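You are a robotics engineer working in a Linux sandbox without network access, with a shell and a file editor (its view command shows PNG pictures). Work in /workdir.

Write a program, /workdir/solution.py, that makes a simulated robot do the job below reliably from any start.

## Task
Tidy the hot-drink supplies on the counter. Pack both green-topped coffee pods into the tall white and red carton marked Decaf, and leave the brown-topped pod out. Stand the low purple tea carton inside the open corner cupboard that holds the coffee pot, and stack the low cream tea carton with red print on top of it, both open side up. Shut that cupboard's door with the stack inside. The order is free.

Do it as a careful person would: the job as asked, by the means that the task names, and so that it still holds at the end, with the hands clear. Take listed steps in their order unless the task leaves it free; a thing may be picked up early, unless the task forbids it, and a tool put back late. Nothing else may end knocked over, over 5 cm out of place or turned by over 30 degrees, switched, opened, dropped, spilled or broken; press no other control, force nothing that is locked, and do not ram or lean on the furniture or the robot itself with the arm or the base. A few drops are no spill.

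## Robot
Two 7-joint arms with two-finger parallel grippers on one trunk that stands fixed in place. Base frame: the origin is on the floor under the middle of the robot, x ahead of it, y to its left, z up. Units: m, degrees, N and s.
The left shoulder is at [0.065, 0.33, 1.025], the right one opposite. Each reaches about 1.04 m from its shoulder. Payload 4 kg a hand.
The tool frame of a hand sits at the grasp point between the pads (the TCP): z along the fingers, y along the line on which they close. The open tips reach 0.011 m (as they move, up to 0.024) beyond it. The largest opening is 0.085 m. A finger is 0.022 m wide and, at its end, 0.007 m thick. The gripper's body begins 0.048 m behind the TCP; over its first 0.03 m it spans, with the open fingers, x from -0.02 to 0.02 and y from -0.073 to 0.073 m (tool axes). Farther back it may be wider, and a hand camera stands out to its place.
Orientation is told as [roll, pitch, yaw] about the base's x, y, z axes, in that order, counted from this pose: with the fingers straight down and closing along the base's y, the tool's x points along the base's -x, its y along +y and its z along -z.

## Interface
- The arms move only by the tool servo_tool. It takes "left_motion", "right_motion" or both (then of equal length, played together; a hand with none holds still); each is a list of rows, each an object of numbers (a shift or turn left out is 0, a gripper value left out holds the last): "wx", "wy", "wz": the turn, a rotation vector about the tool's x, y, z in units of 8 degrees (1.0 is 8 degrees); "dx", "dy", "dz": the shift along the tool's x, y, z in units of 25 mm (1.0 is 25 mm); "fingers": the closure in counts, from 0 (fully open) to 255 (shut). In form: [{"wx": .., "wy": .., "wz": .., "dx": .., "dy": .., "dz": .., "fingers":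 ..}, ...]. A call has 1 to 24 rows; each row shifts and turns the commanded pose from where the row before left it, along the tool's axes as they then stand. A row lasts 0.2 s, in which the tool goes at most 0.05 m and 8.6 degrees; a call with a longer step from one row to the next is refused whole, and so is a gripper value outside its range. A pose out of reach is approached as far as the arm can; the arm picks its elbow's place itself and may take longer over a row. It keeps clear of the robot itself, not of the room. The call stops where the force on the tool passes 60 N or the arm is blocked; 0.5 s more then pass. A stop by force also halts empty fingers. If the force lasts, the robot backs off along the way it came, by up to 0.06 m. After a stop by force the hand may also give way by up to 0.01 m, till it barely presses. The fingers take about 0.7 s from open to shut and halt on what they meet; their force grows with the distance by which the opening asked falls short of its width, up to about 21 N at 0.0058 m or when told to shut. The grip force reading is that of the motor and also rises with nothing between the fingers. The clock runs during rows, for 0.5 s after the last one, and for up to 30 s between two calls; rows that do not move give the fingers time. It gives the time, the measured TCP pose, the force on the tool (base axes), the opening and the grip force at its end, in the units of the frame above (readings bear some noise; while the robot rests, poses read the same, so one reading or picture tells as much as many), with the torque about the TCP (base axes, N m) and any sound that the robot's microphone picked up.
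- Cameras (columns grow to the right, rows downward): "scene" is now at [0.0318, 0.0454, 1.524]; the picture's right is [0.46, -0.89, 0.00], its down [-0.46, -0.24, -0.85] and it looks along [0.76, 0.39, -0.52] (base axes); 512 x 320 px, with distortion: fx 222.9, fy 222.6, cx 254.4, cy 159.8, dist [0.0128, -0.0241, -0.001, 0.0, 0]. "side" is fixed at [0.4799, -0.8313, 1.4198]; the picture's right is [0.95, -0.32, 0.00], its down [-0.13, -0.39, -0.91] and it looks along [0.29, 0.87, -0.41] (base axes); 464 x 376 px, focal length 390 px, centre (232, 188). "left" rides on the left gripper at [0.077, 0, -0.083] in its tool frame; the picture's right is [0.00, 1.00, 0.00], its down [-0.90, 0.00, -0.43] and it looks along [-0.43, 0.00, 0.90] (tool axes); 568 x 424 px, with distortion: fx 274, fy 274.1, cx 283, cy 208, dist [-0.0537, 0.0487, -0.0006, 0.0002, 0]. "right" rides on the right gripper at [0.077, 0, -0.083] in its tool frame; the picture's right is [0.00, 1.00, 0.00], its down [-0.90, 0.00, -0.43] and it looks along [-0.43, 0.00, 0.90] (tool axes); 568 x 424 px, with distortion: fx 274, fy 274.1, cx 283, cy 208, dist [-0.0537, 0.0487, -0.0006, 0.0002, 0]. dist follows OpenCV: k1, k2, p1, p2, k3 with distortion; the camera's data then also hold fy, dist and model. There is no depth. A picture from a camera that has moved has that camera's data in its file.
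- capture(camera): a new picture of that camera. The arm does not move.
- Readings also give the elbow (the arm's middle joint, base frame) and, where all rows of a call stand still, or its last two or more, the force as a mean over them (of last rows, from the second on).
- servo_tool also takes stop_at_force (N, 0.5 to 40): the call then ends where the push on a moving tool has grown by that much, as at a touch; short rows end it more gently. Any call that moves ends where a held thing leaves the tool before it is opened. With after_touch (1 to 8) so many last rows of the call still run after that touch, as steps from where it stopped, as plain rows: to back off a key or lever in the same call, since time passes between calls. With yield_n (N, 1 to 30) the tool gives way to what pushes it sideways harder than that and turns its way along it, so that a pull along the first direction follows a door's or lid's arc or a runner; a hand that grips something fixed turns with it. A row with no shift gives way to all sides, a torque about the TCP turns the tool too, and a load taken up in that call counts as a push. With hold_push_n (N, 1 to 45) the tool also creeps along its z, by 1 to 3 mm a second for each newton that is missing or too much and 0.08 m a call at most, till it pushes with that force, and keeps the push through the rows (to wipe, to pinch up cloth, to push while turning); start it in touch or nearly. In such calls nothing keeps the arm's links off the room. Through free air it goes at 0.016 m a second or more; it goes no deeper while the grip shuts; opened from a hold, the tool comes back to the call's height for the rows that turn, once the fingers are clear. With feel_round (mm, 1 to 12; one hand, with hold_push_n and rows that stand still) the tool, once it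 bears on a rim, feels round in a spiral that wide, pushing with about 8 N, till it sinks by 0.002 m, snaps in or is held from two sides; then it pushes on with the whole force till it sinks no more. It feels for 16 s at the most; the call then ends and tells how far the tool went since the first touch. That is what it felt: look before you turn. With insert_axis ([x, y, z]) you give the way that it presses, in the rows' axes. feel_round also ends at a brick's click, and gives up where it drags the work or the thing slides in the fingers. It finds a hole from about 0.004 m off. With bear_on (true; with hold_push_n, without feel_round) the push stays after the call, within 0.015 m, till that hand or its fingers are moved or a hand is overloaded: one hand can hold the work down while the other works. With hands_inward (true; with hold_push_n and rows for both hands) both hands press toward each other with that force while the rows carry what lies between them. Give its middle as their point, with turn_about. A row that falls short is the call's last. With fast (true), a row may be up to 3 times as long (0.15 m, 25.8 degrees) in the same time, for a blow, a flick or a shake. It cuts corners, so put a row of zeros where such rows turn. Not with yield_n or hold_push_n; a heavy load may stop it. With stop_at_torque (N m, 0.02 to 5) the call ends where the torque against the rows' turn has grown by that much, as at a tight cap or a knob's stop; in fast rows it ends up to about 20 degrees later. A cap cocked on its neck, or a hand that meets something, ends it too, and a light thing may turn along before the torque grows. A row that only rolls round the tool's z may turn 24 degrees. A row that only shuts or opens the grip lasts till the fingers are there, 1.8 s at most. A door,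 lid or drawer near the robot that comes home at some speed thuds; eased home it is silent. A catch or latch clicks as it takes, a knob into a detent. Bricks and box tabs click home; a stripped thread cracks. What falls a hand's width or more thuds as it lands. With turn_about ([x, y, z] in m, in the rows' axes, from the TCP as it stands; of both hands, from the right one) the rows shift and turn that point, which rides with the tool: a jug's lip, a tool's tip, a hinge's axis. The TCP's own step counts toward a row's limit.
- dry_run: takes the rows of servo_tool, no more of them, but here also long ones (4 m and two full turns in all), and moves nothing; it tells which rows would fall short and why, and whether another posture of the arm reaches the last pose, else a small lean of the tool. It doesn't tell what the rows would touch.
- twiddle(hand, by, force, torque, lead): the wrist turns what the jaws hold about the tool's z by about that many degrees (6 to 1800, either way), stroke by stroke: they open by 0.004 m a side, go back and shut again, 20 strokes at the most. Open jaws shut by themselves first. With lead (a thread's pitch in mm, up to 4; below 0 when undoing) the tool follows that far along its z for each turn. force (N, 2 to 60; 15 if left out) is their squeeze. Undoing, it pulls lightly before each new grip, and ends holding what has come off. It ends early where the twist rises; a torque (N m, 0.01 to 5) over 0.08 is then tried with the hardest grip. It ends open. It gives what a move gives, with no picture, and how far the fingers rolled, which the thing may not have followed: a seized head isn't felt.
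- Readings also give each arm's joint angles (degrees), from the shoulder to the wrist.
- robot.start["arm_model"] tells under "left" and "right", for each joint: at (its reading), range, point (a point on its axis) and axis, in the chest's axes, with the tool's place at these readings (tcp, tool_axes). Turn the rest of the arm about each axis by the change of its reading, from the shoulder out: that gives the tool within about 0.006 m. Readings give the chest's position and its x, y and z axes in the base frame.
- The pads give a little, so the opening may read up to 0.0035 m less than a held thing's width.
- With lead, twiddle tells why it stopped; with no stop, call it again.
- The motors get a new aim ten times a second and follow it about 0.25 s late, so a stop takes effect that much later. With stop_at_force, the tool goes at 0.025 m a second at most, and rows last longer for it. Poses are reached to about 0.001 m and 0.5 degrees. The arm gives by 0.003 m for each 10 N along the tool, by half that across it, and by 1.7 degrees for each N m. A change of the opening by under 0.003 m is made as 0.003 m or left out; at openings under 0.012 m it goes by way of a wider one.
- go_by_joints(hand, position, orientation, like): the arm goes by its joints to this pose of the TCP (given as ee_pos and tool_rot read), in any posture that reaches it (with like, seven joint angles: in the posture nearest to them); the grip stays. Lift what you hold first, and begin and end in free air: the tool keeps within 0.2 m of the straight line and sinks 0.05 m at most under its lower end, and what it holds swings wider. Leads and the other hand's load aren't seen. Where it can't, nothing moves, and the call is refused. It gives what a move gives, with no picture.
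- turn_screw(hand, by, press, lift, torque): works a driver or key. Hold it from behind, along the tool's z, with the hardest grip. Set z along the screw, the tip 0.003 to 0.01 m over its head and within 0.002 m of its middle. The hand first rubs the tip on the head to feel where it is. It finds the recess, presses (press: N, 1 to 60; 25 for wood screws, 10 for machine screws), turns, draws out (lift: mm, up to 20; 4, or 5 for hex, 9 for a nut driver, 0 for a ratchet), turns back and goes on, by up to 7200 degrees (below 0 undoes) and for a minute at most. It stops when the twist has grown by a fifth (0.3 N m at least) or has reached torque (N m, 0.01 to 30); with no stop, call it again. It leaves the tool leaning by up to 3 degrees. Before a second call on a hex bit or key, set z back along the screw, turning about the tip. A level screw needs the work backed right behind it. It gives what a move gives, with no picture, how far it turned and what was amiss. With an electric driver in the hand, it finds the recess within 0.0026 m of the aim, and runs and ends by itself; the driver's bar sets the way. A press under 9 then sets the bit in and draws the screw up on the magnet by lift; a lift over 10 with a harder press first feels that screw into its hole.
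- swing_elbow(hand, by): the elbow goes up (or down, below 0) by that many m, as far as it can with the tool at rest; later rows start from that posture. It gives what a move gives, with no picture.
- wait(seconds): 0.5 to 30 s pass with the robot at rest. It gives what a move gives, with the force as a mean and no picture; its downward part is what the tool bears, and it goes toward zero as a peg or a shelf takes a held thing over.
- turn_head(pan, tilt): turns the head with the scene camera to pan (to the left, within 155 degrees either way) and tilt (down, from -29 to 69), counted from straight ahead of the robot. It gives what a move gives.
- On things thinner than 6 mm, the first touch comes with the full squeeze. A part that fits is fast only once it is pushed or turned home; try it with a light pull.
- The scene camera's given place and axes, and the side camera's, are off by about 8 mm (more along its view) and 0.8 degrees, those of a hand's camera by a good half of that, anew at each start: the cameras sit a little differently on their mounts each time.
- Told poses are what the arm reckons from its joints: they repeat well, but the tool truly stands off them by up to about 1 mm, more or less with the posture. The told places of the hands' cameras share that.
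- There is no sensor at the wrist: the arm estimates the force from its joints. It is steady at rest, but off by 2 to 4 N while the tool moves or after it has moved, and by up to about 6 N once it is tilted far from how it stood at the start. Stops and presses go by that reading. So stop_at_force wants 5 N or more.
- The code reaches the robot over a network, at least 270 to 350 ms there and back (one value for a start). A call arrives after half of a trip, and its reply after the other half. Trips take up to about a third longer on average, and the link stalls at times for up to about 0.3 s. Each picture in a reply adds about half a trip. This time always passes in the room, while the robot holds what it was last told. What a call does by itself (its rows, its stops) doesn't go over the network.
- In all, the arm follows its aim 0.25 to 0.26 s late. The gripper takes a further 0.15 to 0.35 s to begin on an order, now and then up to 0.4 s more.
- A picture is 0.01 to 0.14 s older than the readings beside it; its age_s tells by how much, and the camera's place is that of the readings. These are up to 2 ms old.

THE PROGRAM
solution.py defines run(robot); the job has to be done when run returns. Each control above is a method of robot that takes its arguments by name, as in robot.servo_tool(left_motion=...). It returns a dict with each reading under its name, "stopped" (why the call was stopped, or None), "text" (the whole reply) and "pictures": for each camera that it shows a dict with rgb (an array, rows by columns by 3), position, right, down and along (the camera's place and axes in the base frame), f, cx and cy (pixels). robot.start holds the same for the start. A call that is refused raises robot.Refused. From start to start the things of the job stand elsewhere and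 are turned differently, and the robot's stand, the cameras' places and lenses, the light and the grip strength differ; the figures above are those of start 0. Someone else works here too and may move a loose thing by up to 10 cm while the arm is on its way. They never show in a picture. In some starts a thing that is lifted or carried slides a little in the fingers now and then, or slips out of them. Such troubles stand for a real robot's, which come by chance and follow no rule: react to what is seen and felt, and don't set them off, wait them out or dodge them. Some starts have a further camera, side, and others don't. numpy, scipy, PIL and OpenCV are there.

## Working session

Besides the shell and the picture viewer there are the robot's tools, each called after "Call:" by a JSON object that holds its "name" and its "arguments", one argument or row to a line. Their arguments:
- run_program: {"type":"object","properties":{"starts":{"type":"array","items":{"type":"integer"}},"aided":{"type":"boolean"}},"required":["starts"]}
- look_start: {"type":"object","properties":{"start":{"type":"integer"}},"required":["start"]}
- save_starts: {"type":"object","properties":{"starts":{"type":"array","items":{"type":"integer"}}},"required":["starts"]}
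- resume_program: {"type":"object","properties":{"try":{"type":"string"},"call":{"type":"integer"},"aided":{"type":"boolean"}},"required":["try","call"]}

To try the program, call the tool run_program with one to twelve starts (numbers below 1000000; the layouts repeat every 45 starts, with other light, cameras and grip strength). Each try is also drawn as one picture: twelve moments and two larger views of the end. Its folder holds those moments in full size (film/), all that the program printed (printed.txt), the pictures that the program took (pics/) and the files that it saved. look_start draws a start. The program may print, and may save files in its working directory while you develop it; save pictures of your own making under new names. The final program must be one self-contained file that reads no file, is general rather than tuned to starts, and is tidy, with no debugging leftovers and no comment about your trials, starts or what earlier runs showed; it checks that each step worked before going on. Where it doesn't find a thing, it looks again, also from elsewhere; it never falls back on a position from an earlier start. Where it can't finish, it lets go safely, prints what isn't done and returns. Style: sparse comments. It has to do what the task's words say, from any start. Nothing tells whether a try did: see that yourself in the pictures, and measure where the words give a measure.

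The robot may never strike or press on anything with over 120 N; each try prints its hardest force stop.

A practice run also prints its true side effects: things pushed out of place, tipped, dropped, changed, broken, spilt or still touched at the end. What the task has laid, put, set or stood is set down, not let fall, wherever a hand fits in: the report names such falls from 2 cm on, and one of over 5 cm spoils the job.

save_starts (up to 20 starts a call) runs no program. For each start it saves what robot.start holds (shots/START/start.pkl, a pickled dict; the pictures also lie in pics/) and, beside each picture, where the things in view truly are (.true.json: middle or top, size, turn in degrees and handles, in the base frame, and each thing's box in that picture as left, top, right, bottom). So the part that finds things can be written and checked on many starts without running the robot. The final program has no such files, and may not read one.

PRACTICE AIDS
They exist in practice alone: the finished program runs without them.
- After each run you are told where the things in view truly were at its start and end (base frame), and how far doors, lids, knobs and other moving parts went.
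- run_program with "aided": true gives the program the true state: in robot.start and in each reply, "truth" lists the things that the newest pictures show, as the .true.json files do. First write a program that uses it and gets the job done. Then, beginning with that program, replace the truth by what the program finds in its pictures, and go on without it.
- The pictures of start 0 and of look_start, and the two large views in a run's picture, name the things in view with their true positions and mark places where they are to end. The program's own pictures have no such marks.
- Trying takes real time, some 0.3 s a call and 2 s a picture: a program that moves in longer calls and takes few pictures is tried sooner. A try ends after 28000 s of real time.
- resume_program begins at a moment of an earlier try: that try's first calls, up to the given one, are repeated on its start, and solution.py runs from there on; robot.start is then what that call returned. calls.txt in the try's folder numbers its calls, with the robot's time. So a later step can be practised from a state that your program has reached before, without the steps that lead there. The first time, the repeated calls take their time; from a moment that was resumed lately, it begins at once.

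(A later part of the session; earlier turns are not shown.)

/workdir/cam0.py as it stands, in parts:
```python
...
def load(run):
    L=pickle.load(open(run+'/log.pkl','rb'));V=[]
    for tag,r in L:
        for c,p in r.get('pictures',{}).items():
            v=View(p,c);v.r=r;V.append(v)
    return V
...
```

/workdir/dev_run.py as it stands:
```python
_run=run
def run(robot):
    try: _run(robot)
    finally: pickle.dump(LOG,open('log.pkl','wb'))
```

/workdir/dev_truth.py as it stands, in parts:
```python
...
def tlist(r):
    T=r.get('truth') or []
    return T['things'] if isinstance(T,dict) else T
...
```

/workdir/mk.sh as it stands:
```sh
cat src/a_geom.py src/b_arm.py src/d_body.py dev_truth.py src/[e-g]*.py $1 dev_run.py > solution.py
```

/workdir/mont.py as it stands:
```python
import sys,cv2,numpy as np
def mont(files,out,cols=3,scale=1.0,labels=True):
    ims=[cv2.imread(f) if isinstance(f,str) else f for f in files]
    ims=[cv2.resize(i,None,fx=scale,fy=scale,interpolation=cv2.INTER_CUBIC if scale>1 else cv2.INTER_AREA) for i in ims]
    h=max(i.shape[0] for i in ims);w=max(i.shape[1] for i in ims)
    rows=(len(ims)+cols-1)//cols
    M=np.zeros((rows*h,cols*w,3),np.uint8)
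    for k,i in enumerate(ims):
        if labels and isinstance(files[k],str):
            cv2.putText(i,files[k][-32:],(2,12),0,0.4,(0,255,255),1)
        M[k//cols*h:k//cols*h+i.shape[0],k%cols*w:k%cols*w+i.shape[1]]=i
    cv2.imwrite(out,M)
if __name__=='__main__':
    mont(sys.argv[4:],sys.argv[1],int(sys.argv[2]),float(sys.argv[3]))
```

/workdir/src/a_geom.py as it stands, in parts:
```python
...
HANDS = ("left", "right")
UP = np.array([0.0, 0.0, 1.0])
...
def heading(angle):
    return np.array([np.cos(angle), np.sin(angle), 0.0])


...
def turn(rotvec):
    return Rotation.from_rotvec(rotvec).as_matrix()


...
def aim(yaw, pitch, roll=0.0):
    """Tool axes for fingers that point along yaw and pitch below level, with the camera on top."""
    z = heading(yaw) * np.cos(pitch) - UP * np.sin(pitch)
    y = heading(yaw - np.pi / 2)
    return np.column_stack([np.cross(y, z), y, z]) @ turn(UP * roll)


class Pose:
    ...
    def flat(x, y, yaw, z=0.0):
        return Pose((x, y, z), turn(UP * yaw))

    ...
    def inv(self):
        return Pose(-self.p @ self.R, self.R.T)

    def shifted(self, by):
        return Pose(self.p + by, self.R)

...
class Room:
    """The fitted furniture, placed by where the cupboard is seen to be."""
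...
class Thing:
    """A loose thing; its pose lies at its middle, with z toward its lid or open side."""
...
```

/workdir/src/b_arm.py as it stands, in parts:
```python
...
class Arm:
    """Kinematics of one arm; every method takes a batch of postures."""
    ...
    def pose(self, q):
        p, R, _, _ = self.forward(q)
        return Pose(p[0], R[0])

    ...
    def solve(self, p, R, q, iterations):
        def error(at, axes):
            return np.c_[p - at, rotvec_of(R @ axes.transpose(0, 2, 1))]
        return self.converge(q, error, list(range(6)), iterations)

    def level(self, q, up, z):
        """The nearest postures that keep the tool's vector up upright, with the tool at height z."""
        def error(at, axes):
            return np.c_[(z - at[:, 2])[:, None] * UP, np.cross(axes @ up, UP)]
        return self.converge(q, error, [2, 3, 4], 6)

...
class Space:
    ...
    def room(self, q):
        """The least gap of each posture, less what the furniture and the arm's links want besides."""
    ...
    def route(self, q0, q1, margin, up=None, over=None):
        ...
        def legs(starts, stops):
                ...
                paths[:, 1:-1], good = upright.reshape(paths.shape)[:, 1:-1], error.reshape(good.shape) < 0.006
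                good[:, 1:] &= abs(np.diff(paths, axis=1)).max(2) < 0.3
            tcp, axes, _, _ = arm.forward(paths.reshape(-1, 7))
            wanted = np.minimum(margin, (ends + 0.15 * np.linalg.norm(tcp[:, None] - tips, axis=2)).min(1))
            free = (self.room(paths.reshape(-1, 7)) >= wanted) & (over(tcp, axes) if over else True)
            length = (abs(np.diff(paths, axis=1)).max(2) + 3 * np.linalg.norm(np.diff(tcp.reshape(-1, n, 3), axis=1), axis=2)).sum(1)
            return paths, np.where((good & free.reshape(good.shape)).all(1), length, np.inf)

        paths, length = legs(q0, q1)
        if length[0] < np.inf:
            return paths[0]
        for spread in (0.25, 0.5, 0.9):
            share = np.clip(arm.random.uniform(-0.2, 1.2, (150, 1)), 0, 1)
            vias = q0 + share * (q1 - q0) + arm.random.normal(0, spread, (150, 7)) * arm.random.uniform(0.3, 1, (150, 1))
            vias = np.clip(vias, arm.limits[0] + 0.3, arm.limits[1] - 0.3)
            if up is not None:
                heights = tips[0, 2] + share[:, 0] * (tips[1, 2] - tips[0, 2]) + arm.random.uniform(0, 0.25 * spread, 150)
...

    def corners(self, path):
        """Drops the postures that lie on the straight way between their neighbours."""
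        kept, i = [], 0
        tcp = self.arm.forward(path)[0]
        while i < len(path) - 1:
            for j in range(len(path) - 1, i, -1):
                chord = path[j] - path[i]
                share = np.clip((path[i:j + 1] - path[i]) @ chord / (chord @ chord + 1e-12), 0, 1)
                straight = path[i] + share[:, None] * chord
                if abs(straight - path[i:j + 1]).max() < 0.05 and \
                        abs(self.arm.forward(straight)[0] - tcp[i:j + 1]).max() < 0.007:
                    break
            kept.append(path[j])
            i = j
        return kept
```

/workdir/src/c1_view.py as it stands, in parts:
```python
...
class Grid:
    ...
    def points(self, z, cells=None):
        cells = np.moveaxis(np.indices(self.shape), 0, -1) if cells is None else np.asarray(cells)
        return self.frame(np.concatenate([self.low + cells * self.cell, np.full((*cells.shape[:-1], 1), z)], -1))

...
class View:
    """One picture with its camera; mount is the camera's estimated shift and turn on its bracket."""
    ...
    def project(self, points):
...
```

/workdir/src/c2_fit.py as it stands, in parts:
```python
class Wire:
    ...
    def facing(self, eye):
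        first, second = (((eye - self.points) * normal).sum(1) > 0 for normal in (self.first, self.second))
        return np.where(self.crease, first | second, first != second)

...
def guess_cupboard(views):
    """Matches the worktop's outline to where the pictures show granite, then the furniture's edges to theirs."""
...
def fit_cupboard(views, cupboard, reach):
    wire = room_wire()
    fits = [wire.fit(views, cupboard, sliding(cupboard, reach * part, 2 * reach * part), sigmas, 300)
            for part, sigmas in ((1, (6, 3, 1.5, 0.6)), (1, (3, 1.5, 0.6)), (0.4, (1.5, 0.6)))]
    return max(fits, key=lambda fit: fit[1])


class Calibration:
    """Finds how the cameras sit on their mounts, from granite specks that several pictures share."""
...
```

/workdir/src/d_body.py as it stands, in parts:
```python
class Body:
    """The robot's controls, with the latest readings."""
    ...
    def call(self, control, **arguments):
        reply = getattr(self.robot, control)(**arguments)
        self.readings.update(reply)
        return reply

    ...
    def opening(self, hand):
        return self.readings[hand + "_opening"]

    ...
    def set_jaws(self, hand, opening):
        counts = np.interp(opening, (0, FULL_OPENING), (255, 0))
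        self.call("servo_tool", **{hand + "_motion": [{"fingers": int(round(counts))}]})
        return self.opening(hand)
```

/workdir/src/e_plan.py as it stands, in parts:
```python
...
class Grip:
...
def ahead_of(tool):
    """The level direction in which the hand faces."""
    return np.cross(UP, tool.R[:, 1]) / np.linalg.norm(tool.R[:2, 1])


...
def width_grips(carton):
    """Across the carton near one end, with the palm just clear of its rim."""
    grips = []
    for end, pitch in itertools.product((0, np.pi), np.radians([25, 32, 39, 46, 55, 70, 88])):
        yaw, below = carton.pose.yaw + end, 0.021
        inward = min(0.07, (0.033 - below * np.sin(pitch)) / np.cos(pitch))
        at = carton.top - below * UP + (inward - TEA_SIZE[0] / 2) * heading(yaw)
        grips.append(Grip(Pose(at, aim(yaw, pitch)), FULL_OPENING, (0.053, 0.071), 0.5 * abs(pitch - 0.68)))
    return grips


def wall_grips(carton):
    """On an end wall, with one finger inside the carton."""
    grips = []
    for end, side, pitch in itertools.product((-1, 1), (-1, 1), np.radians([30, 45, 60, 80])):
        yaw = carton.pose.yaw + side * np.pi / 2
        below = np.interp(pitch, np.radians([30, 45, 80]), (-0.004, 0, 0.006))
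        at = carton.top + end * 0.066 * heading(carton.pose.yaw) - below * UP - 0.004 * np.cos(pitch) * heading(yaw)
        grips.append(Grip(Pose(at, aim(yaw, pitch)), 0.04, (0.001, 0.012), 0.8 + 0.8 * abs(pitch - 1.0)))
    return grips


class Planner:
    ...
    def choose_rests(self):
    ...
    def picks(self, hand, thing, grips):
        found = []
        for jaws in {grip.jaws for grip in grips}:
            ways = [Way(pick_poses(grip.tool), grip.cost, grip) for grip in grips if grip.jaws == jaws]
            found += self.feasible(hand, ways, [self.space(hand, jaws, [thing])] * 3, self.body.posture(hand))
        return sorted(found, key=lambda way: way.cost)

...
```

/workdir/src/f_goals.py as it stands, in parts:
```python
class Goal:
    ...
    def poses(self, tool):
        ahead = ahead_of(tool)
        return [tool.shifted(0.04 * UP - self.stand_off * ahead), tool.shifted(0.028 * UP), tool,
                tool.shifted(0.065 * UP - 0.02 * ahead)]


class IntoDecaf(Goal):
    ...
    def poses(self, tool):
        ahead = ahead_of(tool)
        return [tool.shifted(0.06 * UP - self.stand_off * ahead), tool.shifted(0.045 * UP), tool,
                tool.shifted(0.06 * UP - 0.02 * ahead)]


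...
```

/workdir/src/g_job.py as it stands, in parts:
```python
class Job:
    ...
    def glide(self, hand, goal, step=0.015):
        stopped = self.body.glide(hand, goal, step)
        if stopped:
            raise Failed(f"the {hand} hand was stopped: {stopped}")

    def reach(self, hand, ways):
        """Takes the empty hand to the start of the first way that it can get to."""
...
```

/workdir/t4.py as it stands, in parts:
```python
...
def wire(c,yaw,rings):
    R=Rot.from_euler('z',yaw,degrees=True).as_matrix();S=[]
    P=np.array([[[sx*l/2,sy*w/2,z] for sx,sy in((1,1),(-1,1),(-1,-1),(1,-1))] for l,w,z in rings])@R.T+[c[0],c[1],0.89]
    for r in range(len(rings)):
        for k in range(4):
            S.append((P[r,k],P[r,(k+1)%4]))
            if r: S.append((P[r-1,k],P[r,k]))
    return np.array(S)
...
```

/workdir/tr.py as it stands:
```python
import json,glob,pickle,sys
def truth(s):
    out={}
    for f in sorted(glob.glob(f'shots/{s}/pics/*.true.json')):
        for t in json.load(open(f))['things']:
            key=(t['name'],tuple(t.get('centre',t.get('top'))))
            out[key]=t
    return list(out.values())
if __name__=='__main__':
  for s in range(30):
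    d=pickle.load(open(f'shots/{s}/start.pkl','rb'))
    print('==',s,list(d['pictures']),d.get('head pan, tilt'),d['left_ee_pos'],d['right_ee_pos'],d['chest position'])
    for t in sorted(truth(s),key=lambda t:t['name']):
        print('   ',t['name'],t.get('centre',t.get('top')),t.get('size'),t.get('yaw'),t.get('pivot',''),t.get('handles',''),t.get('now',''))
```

```bash
cd /workdir; sed -n 60,66p runs/015_start24/calls.txt; cat > ex4.py <<'E'
def run(robot):
    b=Body(robot);h='right'
    def ask(w):
        b.set_jaws(h,w);r=b.readings
        print('ask %.4f'%w,r[h+'_opening'],r[h+'_finger_force'],[l for l in r['text'].split('\n') if 'heard' in l])
    def tr():
        print('   ',[(t['centre'],t['tilt']) for t in tlist(b.call('capture',camera=h)) if t['name']=='tea box' and t['centre'][0]>0.6],b.opening(h),b.readings[h+'_finger_force'])
    g=b.pose(h)
    for w in (0.072,0.069,0.066,0.063,0.072,0.064,0.072,0.062,0.072,0.061): ask(w)
    for w in (0.062,0.061,0.060,0.059,0.058,0.057):
        ask(0.072);ask(w);b.glide(h,g.shifted(0.03*UP),0.01);tr();b.glide(h,g.shifted(0.03*UP-0.06*ahead_of(g)),0.022);b.glide(h,g.shifted(0.03*UP),0.022);b.call('wait',seconds=5);tr();b.glide(h,g,0.006)
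E
sh mk.sh ex4.py
```

```text
60 140.0 s capture
61 141.6 s servo_tool
62 144.8 s servo_tool
63 145.2 s capture
64 147.5 s servo_tool
65 149.4 s servo_tool
66 149.7 s capture
```

Call:
{"name": "resume_program", "arguments": {
  "try": "015_start24",
  "call": 63,
  "aided": true
}}

```text
start 24: the program ran to its end; ended at 259 s after 64 calls; force stops 0; side effects: tea box is still touched; picture: runs/016_start24/film.png
truly, at the start (base frame, m): decaf coffee pod middle [0.539, -0.468, 0.91], turned 49.0 degrees; coffee pod box middle [0.459, -0.739, 0.965], turned -173.0 degrees; decaf coffee pod middle [0.296, -0.55, 0.91], turned 86.0 degrees; tea box middle [0.735, -0.486, 0.929], turned -86.0 degrees; appliance garage top [1.047, -0.022, 0.91], turned -90.0 degrees; tea box middle [0.381, -0.395, 0.929], turned -142.0 degrees; appliance garage door middle [0.653, 0.175, 1.098], turned to 95.0 degrees (shut 0.0, open 95.0); microwave stop button middle [0.586, 0.188, 1.385], slid to -0.0 (shut 0.0, open 0.002); microwave start button middle [0.617, 0.157, 1.385], slid to -0.0 (shut 0.0, open 0.002); dark roast coffee pod middle [0.34, -0.662, 0.91], turned -135.0 degrees
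truly, at the end (base frame, m): decaf coffee pod middle [0.451, -0.747, 0.913], turned 57.0 degrees; coffee pod box middle [0.46, -0.739, 0.965], turned -173.0 degrees; decaf coffee pod middle [0.464, -0.735, 0.952], turned 140.0 degrees; tea box middle [0.735, -0.491, 0.929], turned -86.0 degrees; appliance garage top [1.047, -0.022, 0.91], turned -90.0 degrees; tea box middle [0.381, -0.395, 0.929], turned -142.0 degrees; appliance garage door middle [0.653, 0.175, 1.098], turned to 95.0 degrees (shut 0.0, open 95.0); microwave door middle [0.415, 0.381, 1.5], turned to 0.0 degrees (shut 0.0, open 100.0); microwave turntable middle [0.549, 0.503, 1.378], turned to 0.0 degrees (shut 0.0, open 90.0); microwave stop button middle [0.586, 0.188, 1.385], slid to -0.0 (shut 0.0, open 0.002); microwave start button middle [0.617, 0.157, 1.385], slid to -0.0 (shut 0.0, open 0.002); utensil cabinet top drawer middle [0.372, -0.566, 0.763], slid to 0.0 (shut 0.0, open 0.39); microwave time dial middle [0.595, 0.166, 1.507], turned to 0.0 degrees (shut 0.0, open 330.0)
truly, parts that move: appliance garage door turns from 0 (shut) to 95 (open) degrees: 95 at the start, 95 to 95 on the way, 95 at the end; microwave stop button slides from 0 (shut) to 2 (open) mm: -0 at the start, -0 to -0 on the way, -0 at the end; microwave start button slides from 0 (shut) to 2 (open) mm: -0 at the start, -0 to -0 on the way, -0 at the end; microwave door turns from 0 (shut) to 100 (open) degrees: 0 at the start, 0 to 0 on the way, 0 at the end; microwave turntable turns from 0 (shut) to 90 (open) degrees: 0 at the start, 0 to 0 on the way, 0 at the end; corner cabinet drawer slides from 0 (shut) to 380 (open) mm: 0 at the start, 0 to 0 on the way, 0 at the end; utensil cabinet top drawer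 slides from 0 (shut) to 390 (open) mm: 0 at the start, 0 to 0 on the way, 0 at the end; utensil cabinet middle drawer slides from 0 (shut) to 390 (open) mm: 0 at the start, 0 to 0 on the way, 0 at the end
ask 0.0720 0.0724 0.1 []
ask 0.0690 0.0692 0.0 []
ask 0.0660 0.0664 0.1 []
ask 0.0630 0.0652 5.3 []
ask 0.0720 0.072 0.0 []
ask 0.0640 0.0652 3.9 []
ask 0.0720 0.072 0.0 []
ask 0.0620 0.0644 7.7 []
ask 0.0720 0.0724 0.1 []
ask 0.0610 0.0644 10.0 []
ask 0.0720 0.072 0.1 []
ask 0.0620 0.0644 8.1 []
    [([0.734, -0.488, 0.957], 0)] 0.0644 7.6
    [([0.735, -0.488, 0.959], 0)] 0.0644 7.8
ask 0.0720 0.0724 0.2 []
ask 0.0610 0.064 12.3 []
    [([0.735, -0.488, 0.959], 0)] 0.064 11.9
    [([0.735, -0.489, 0.96], 0)] 0.064 12.1
ask 0.0720 0.0728 0.1 []
ask 0.0600 0.064 13.0 []
    [([0.736, -0.489, 0.959], 0)] 0.064 13.2
    [([0.735, -0.489, 0.959], 0)] 0.064 12.8
ask 0.0720 0.0724 0.0 []
ask 0.0590 0.0636 18.2 []
    [([0.735, -0.49, 0.957], 0)] 0.0636 18.1
    [([0.736, -0.489, 0.958], 0)] 0.0636 18.2
ask 0.0720 0.072 0.0 []
ask 0.0580 0.0636 19.4 []
    [([0.734, -0.49, 0.958], 0)] 0.0636 19.2
    [([0.735, -0.49, 0.958], 0)] 0.0636 19.0
ask 0.0720 0.072 0.0 []
ask 0.0570 0.0631 20.5 []
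    [([0.735, -0.491, 0.958], 0)] 0.0631 19.1
    [([0.735, -0.49, 0.958], 0)] 0.0631 20.0
```

```bash
cd /workdir; cat > ex4.py <<'E'
def run(robot):
    j=Job(robot);b=j.body;h='right'
    j.scene.room=Room(Pose.flat(0.857,-0.022,0));j.scene.known=True
    def ask(w):
        b.set_jaws(h,w);r=b.readings
        print('ask %.4f'%w,r[h+'_opening'],r[h+'_finger_force'],[l for l in r['text'].split('\n') if 'heard' in l])
    def tr():
        t=[t for t in tlist(b.call('capture',camera=h)) if t['name']=='tea box' and t['centre'][0]>0.6][0]
        print('   ',t['centre'],t['tilt'],b.opening(h),b.readings[h+'_finger_force']);return Thing('purple',Pose(t['centre'],turn(UP*np.radians(t['yaw']))))
    b.glide(h,b.pose(h).shifted(0.07*UP));th=tr();j.scene.things=[th];j.planner.choose_rests()
    way=j.planner.picks(h,th,[g for g in wall_grips(th) if abs(g.tool.R[2,2]+0.707)<0.01])[0];ask(0.04);j.reach(h,[way])
    for w in (0.002,0.001,0.0004,0):
        b.glide(h,way.poses[1]);b.glide(h,way.poses[2],0.005);ask(0.014);ask(w);b.glide(h,way.poses[3],0.01);tr();b.call('wait',seconds=5);tr();b.glide(h,way.poses[2],0.005);ask(0.03)
    b.glide(h,way.poses[1])
E
sh mk.sh ex4.py
```

```text
(no output)
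```

Call:
{"name": "resume_program", "arguments": {
  "try": "015_start24",
  "call": 63,
  "aided": true
}}

```text
start 24: the program ran to its end; ended at 244 s after 47 calls; force stops 0; side effects: none; picture: runs/017_start24/film.png
truly, at the start (base frame, m): decaf coffee pod middle [0.539, -0.468, 0.91], turned 49.0 degrees; coffee pod box middle [0.459, -0.739, 0.965], turned -173.0 degrees; decaf coffee pod middle [0.296, -0.55, 0.91], turned 86.0 degrees; tea box middle [0.735, -0.486, 0.929], turned -86.0 degrees; appliance garage top [1.047, -0.022, 0.91], turned -90.0 degrees; tea box middle [0.381, -0.395, 0.929], turned -142.0 degrees; appliance garage door middle [0.653, 0.175, 1.098], turned to 95.0 degrees (shut 0.0, open 95.0); microwave stop button middle [0.586, 0.188, 1.385], slid to -0.0 (shut 0.0, open 0.002); microwave start button middle [0.617, 0.157, 1.385], slid to -0.0 (shut 0.0, open 0.002); dark roast coffee pod middle [0.34, -0.662, 0.91], turned -135.0 degrees
truly, at the end (base frame, m): coffee pod box middle [0.46, -0.739, 0.965], turned -173.0 degrees; tea box middle [0.735, -0.489, 0.929], turned -86.0 degrees; appliance garage top [1.047, -0.022, 0.91], turned -90.0 degrees; tea box middle [0.381, -0.395, 0.929], turned -142.0 degrees; appliance garage door middle [0.653, 0.175, 1.098], turned to 95.0 degrees (shut 0.0, open 95.0); microwave door middle [0.415, 0.381, 1.5], turned to 0.0 degrees (shut 0.0, open 100.0); microwave turntable middle [0.549, 0.503, 1.378], turned to 0.0 degrees (shut 0.0, open 90.0); microwave stop button middle [0.586, 0.188, 1.385], slid to -0.0 (shut 0.0, open 0.002); microwave start button middle [0.617, 0.157, 1.385], slid to -0.0 (shut 0.0, open 0.002); microwave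 time dial middle [0.595, 0.166, 1.507], turned to 0.0 degrees (shut 0.0, open 330.0)
truly, parts that move: appliance garage door turns from 0 (shut) to 95 (open) degrees: 95 at the start, 95 to 95 on the way, 95 at the end; microwave stop button slides from 0 (shut) to 2 (open) mm: -0 at the start, -0 to -0 on the way, -0 at the end; microwave start button slides from 0 (shut) to 2 (open) mm: -0 at the start, -0 to -0 on the way, -0 at the end; microwave door turns from 0 (shut) to 100 (open) degrees: 0 at the start, 0 to 0 on the way, 0 at the end; microwave turntable turns from 0 (shut) to 90 (open) degrees: 0 at the start, 0 to 0 on the way, 0 at the end; utensil cabinet top drawer slides from 0 (shut) to 390 (open) mm: 0 at the start, 0 to 0 on the way, 0 at the end; microwave time dial turns from 0 (shut) to 330 (open) degrees: 0 at the start, 0 to 0 on the way, 0 at the end
    [0.735, -0.486, 0.929] 0 0.0853 0.1
ask 0.0400 0.04 0.0 []
      joints 0.0 None
      joints 2.0 None
      joints 3.0 None
ask 0.0140 0.014 0.1 []
ask 0.0020 0.002 27.9 []
    [0.736, -0.488, 0.983] 8 0.002 28.4
    [0.736, -0.488, 0.983] 8 0.002 28.2
ask 0.0300 0.03 0.1 []
ask 0.0140 0.014 0.3 []
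ask 0.0010 0.002 28.1 []
    [0.736, -0.488, 0.985] 8 0.002 28.0
    [0.736, -0.488, 0.985] 8 0.002 28.0
ask 0.0300 0.03 0.1 []
ask 0.0140 0.014 0.1 []
ask 0.0004 0.002 28.1 []
    [0.735, -0.489, 0.984] 8 0.002 28.4
    [0.735, -0.489, 0.984] 8 0.002 28.5
ask 0.0300 0.03 0.0 []
ask 0.0140 0.014 0.0 []
ask 0.0000 0.002 27.9 []
    [0.734, -0.489, 0.984] 8 0.002 28.1
    [0.734, -0.489, 0.984] 8 0.002 29.1
ask 0.0300 0.03 0.0 []
```

```bash
cd /workdir; python - <<'E'
s=open('src/b_arm.py').read()
a=s.index("        paths, length = legs(q0, q1)");b=s.index("    def corners(")
s=s[:a]+'''        trees, tried = ([(0.0, q0[None])], [(0.0, q1[None])]), set()
        for spread in (0, 0.25, 0.5, 0.5, 0.7, 0.7, 0.9):
            share = np.clip(arm.random.uniform(-0.2, 1.2, (120, 1)), 0, 1)
            vias = q0 + share * (q1 - q0) + arm.random.normal(0, spread, (120, 7)) * arm.random.uniform(0.3, 1, (120, 1))
            vias = np.clip(vias, arm.limits[0] + 0.3, arm.limits[1] - 0.3)
            if up is not None:
                heights = tips[0, 2] + share[:, 0] * (tips[1, 2] - tips[0, 2]) + arm.random.uniform(0, 0.25 * spread, 120)
                vias = arm.level(vias, up, heights)[0]
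            vias = vias[self.room(vias) > min(margin, ends.min())]
            for tree in trees if spread and len(vias) else ():
                gone, nodes = leaves(tree)
                parent = (0.5 * gone[:, None] + 2 * abs(nodes[:, None] - vias).max(2)).argmin(0)
                tree += [(gone[i] + length, np.vstack([tree[i][1], path]))
                         for i, path, length in zip(parent, *legs(nodes[parent], vias)) if length < np.inf]
            (out, out_nodes), (back, back_nodes) = map(leaves, trees)
            guess = out[:, None] + 3 * abs(out_nodes[:, None] - back_nodes).max(2) + back
            pairs = [pair for pair in zip(*np.unravel_index(np.argsort(guess, axis=None)[:900], guess.shape)) if pair not in tried][:80]
            if pairs:
                tried.update(pairs)
                i, j = np.transpose(pairs)
                across, length = legs(out_nodes[i], back_nodes[j])
                k = np.argmin(out[i] + length + back[j])
                if length[k] < np.inf:
                    return np.vstack([trees[0][i[k]][1], across[k], trees[1][j[k]][1][::-1]])
        return None

'''+s[b:]
s=s.replace('''        trees, tried =''','''        def leaves(tree):
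            return np.array([length for length, _ in tree]), np.array([path[-1] for _, path in tree])

        trees, tried =''')
open('src/b_arm.py','w').write(s)
s=open('src/e_plan.py').read()
s=s.replace("yaw, below = carton.pose.yaw + end, 0.021","yaw, below = carton.pose.yaw + end, 0.027")
s=s.replace("        grips.append(Grip(Pose(at, aim(yaw, pitch)), 0.04,","        lean = turn(-0.09 * end * heading(carton.pose.yaw + np.pi / 2))\n        grips.append(Grip(Pose(at, lean @ aim(yaw, pitch)), 0.04,")
open('src/e_plan.py','w').write(s)
E
cat > off.py <<'E'
import pickle,sys,time,glob,os
os.environ['OMP_NUM_THREADS']=os.environ['OPENBLAS_NUM_THREADS']='1'
for f in sorted(glob.glob('src/[a-d]*.py')): exec(open(f).read())
from tr import truth
from mont import mont
np.set_printoptions(precision=3,suppress=True,linewidth=200)
def tlist(r):
    T=r.get('truth') or []
    return T['things'] if isinstance(T,dict) else T
def world(T):
    g=[t for t in T if t['name']=='appliance garage'][0]
    yaw=np.radians(g['yaw']+90);c=np.array(g['top'])-0.19*heading(yaw)
    return Room(Pose.flat(c[0],c[1],yaw))
def mkviews(st,r,mounts):
    arms={h:Arm(st,h) for h in HANDS}
    balls=np.vstack([arms[h].balls(np.radians(r[h+'_joint angles']),r[h+'_opening']) for h in HANDS])
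    return [View(c,p,mounts.setdefault(c,np.zeros(6)),balls) for c,p in r.get('pictures',{}).items()]
def getstart(run):
    if os.path.exists(run+'/start.pkl'): return pickle.load(open(run+'/start.pkl','rb'))
    return pickle.load(open('shots/%s/start.pkl'%run.split('start')[-1],'rb'))
def runviews(run,st,M):
    r0=dict(st);V=[]
    for i,(t,r) in enumerate(pickle.load(open(run+'/log.pkl','rb'))):
        r0.update(r)
        if r.get('pictures'):
            for v in mkviews(st,r0,M): v.r=dict(r0);v.i=i;v.T=tlist(r);V.append(v)
    return V
def bgr(a): return np.uint8(np.clip(a[...,::-1],0,255)).copy()
def draw(im,v,wire,pose,col=(0,255,255),k=1):
    f=wire.facing(pose.inv()(v.pose.p))
    for p in v.project(pose(wire.points[f])): cv2.circle(im,tuple(np.int32(((p+.5)*k-.5)*16)),8,col,-1,cv2.LINE_AA,4)
E
cat > t9.py <<'E'
from off import *
for run in ('runs/015_start0','runs/015_start5','runs/015_start24'):
    st=getstart(run);s=int(run.split('start')[-1]);R=world(truth(s));C=Calibration();t0=time.time()
    V0=mkviews(st,st,C.mounts);V=runviews(run,st,C.mounts)[:8]
    V1=[v for v in V0 if v.camera!='side']
    c=guess_cupboard(V1);e=lambda c:(np.r_[(R.cupboard.inv()*c).p[:2]*1000,np.degrees((R.cupboard.inv()*c).yaw)]).round(1)
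    c,sc=fit_cupboard(V1,c,0.03);print(run,'coarse',e(c),'%.2f %.1fs'%(sc,time.time()-t0))
    for v in V0+V: C.add(v,Room(c))
    C.solve();print('  pairs',len(C.pairs),'%.1fs'%(time.time()-t0),{k:np.r_[m[:3]*1000,np.degrees(m[3:])].round(1) for k,m in C.mounts.items()})
    c,sc=fit_cupboard([v for v in V0+V if v.camera in HANDS],c,0.02);print('  fine',e(c),'%.2f %.1fs'%(sc,time.time()-t0))
    if s==5: mont([bgr(v.rgb) for v in V],'v/m.png',4,0.7)
E
python t9.py
```

```text
runs/015_start0 coarse [-10.7 -13.6  -0.6] 0.25 3.1s
  pairs 59 6.9s {'scene': array([-5.3,  0.7,  4.5,  0.1, -0.6, -0.3]), 'right': array([-4.6, -1. ,  3.9,  0.3, -0.4, -0.3]), 'left': array([ 1.3, -0.8, -7.1,  0.3,  0.5, -0.6]), 'side': array([-2.4,  2. ,  4.3, -0.5,  0.3, -0.2])}
  fine [1.  3.5 0.1] 0.25 7.5s
runs/015_start5 coarse [-12.5  -4.4   0.1] 0.25 3.6s
  pairs 58 7.6s {'scene': array([ -3.6,  -3.3, -10.3,  -0.5,  -0.1,   0.2]), 'right': array([ 2.7,  1.7, -7.6,  0. ,  0.4,  0.2]), 'left': array([ 1.4, -2.2,  2.8,  0.5, -0.1,  0.3]), 'side': array([-4.4, -3.5, -5.3, -0.5, -0.1,  1. ])}
  fine [ 7.6  3.8 -1.4] 0.24 8.1s
runs/015_start24 coarse [ 2.3  4.3 -0.7] 0.29 2.4s
  pairs 60 6.1s {'scene': array([-7.2,  0.1, 10. ,  0.3,  0.6, -0.2]), 'right': array([  1. ,  -2.7, -10.7,   0.1,   0.4,   0.3]), 'left': array([-2.9, -5. , -2.2,  0.1, -0.4,  0.1]), 'side': array([ 2.6,  2.7,  7.5,  0.4, -0. ,  0.1])}
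  fine [3.  1.6 0.1] 0.28 6.8s
```

```bash
cd /workdir; ls; wc -l src/*; cat mk.sh; cat src/a_geom.py
```

```text
base0.py
cam0.py
dev0.py
dev_run.py
dev_truth.py
ex1.py
ex2.py
ex3.py
ex4.py
fe2.py
fe3.py
fe4.py
feas.py
kin.py
lg.py
mk.sh
mont.py
off.py
off6.npy
pics
runs
shots
solution.py
src
start0
t1.py
t2.py
t3.py
t4.py
t5.py
t6.py
t7.py
t8.py
t9.py
tr.py
v
  212 src/a_geom.py
  217 src/b_arm.py
  126 src/c1_view.py
  168 src/c2_fit.py
   62 src/d_body.py
  258 src/e_plan.py
   73 src/f_goals.py
  298 src/g_job.py
 1414 total
cat src/a_geom.py src/b_arm.py src/d_body.py dev_truth.py src/[e-g]*.py $1 dev_run.py > solution.py
"""Packs the decaf pods, stacks the tea cartons in the corner cupboard and shuts its door."""
import itertools
from dataclasses import dataclass
from functools import cached_property

import cv2
import numpy as np
from scipy import ndimage
from scipy.optimize import least_squares
from scipy.spatial.transform import Rotation

HANDS = ("left", "right")
UP = np.array([0.0, 0.0, 1.0])
FINGERS_DOWN = np.diag([-1.0, 1.0, -1.0])
FULL_OPENING = 0.085
LIFT = 0.045
CAMERA_AT = np.array([0.077, 0.0, -0.083])
SIGHT = np.array([-0.28, 0.0, 0.96])

COUNTER_Z = 0.89
SHELF_Z = 0.91
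TEA_SIZE = np.array([0.14, 0.066, 0.078])
DECAF_SIZE = np.array([0.078, 0.078, 0.15])
POD_SIZE = np.array([0.049, 0.049, 0.04])
LID_RADIUS = 0.0232
GRANITE_TINT = np.array([1.1, 1.0, 0.78])

# The cupboard's frame: origin under the middle of its sill, x into it, y to the left.
OPENING_Y = (-0.175, 0.17)
OPENING_TOP = 1.29
HINGE = (-0.016, 0.188)
DOOR_WIDTH = 0.376
DOOR_FACES = (-0.003, 0.017)
DOOR_Z = (0.897, 1.304)
DOOR_OPEN = np.radians(95)
STACK_SPOT = (0.105, -0.055)
# The worktop's frame: origin at the right end of the diagonal edge, x toward the tiled wall.
WORKTOP = (-0.37, -0.146, -np.pi / 4)
WORKTOP_OUTLINE = np.array([(0, -0.733), (0, 0), (-0.28, 0.28), (-0.95, 0.28), (-0.95, 0.87), (0.02, 0.87),
                            (0.02, 0.5), (0.315, 0.2), (0.597, 0.2), (0.597, -0.733)])


class Failed(Exception):
    """A step did not work out."""


def other_hand(hand):
    return HANDS[1 - HANDS.index(hand)]


def heading(angle):
    return np.array([np.cos(angle), np.sin(angle), 0.0])


def bearing(vector):
    return np.arctan2(vector[1], vector[0])


def wrap(angle, period=2 * np.pi):
    return (angle + period / 2) % period - period / 2


def turn(rotvec):
    return Rotation.from_rotvec(rotvec).as_matrix()


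def rotvec_of(matrix):
    return Rotation.from_matrix(matrix).as_rotvec()


def aim(yaw, pitch, roll=0.0):
    """Tool axes for fingers that point along yaw and pitch below level, with the camera on top."""
    z = heading(yaw) * np.cos(pitch) - UP * np.sin(pitch)
    y = heading(yaw - np.pi / 2)
    return np.column_stack([np.cross(y, z), y, z]) @ turn(UP * roll)


class Pose:
    def __init__(self, p, R):
        self.p, self.R = np.asarray(p, float), np.asarray(R, float)

    @staticmethod
    def flat(x, y, yaw, z=0.0):
        return Pose((x, y, z), turn(UP * yaw))

    @property
    def yaw(self):
        return bearing(self.R[:, 0])

    def __call__(self, points):
        return np.asarray(points, float) @ self.R.T + self.p

    def __mul__(self, other):
        return Pose(self(other.p), self.R @ other.R)

    def inv(self):
        return Pose(-self.p @ self.R, self.R.T)

    def shifted(self, by):
        return Pose(self.p + by, self.R)

    def gap(self, other):
        return np.linalg.norm(other.p - self.p), np.linalg.norm(rotvec_of(self.R.T @ other.R))

    def steps_to(self, other, shift, angle):
        distance, twist = self.gap(other)
        n = max(1, int(np.ceil(max(distance / shift, twist / angle))))
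        w = rotvec_of(self.R.T @ other.R)
        return [Pose(self.p + (other.p - self.p) * k / n, self.R @ turn(w * k / n)) for k in range(1, n + 1)]


def block(frame, xs, ys, zs, rounding=0.0):
    """An upright obstacle as a row: centre, yaw, half sizes, radius of its upright edges."""
    low, high = np.transpose([xs, ys, zs])
    return np.r_[frame((low + high) / 2), frame.yaw, (high - low) / 2 - [rounding, rounding, 0], rounding]


def post(centre, radius, half_height):
    return np.r_[centre, 0, 0, 0, half_height, radius]


def clearance(blocks, centres, radii):
    """The least gap between each set of balls (..., n, 3) and the blocks."""
    x, y, z = np.moveaxis(np.asarray(centres, np.float32), -1, 0)
    least = np.full(x.shape, 9, np.float32)
    for cx, cy, cz, yaw, hx, hy, hz, rounding in np.asarray(blocks, np.float32):
        c, s = np.cos(yaw), np.sin(yaw)
        u = abs((x - cx) * c + (y - cy) * s) - hx
        v = abs((y - cy) * c - (x - cx) * s) - hy
        flat = np.hypot(np.maximum(u, 0), np.maximum(v, 0)) + np.minimum(np.maximum(u, v), 0) - rounding
        w = abs(z - cz) - hz
        np.minimum(least, np.hypot(np.maximum(flat, 0), np.maximum(w, 0)) + np.minimum(np.maximum(flat, w), 0), out=least)
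    return (least - radii).min(-1)


class Room:
    """The fitted furniture, placed by where the cupboard is seen to be."""

    def __init__(self, cupboard, door_angle=DOOR_OPEN):
        self.cupboard = cupboard
        self.worktop = cupboard * Pose.flat(*WORKTOP)
        self.door_angle = door_angle

    def door(self, angle=None):
        """The door's frame: x from the hinge to the free edge, y toward its inner face."""
        return self.cupboard * Pose.flat(*HINGE, -np.pi / 2 - (self.door_angle if angle is None else angle))

    def door_blocks(self, angle=None):
        door = self.door(angle)
        return [block(door, (0, DOOR_WIDTH), DOOR_FACES, DOOR_Z),
                block(door, (0.322, 0.358), (-0.04, 0), (0.98, 1.02))]

    def blocks(self):
        c, w = self.cupboard, self.worktop
        return [block(c, (0, 0.45), (-0.2, 0.2), (0.8, SHELF_Z)),
                block(c, (0, 0.45), (OPENING_Y[1], 0.3), (0.8, 1.35)),
                block(c, (0, 0.45), (-0.225, OPENING_Y[0]), (0.8, 1.35)),
                block(c, (0.19, 0.45), (-0.02, 0.2), (0.8, 1.12)),
                block(c, (-0.022, 0.45), (-0.225, 0.3), (OPENING_TOP, 2.2)),
                block(c, (-0.06, 0), (-0.24, -0.14), (1.33, 1.37)),
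                block(w, (0.315, 0.7), (0.195, 0.23), (0.8, 1.35)),
                block(w, (0.595, 0.9), (-2, 0.6), (0.5, 2.2)),
                block(w, (0.29, 0.7), (-0.36, 0.2), (1.295, 2.2)),
                block(w, (0.03, 0.7), (-1.5, -0.76), (0.5, 0.93)),
                block(w, (0.1, 0.7), (-1.5, -0.75), (1.59, 2.2)),
                block(w, (-0.7, -0.1), (0.32, 0.9), (1.31, 1.72)),
                block(w, (-0.265, -0.225), (0.27, 0.33), (1.36, 1.66)),
                block(w, (-1.0, 0.03), (0.465, 0.9), (1.295, 2.2))]

    def inset(self, points):
        """How far each point lies within the worktop's outline."""
        outline = np.float32(WORKTOP_OUTLINE)
        local = self.worktop.inv()(points).reshape(-1, 3)
        return np.array([cv2.pointPolygonTest(outline, (float(x), float(y)), True) for x, y, _ in local])


class Thing:
    """A loose thing; its pose lies at its middle, with z toward its lid or open side."""

    def __init__(self, kind, pose):
        self.kind, self.pose = kind, pose
        self.is_pod = kind in ("green", "brown")
        self.name = kind + (" pod" if self.is_pod else " carton")
        self.size = POD_SIZE if self.is_pod else DECAF_SIZE if kind == "decaf" else TEA_SIZE

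    @property
    def upright(self):
        return self.pose.R[2, 2] > 0.9

    @property
    def top(self):
        return self.pose(UP * self.size[2] / 2)

    def block(self):
        if self.is_pod:
            return post(self.pose.p, *((0.0245, 0.02) if self.upright else (0.031, 0.026)))
        level = np.argmin(abs(self.pose.R[2]))
        frame = Pose.flat(*self.pose.p[:2], bearing(self.pose.R[:, level]), self.pose.p[2])
        half = abs(frame.R.T @ self.pose.R) @ self.size / 2
        return block(frame, *np.c_[-half, half])

    def balls(self, tool):
        """Its shape as balls in the frame of the tool that holds it."""
        if self.is_pod:
            local = np.array([(0, 0, 0.003, 0.025)])
        else:
            reach = self.size / 2 - 0.012
            local = np.array([(*(reach * (x, y, z)), 0.014) for x in np.linspace(-1, 1, 5) for y in (-1, 1) for z in (-1, 1)]
                             + [(x, 0, 0, 0.033) for x in (-0.037, 0, 0.037)])
        return np.c_[(tool.inv() * self.pose)(local[:, :3]), local[:, 3]]
```

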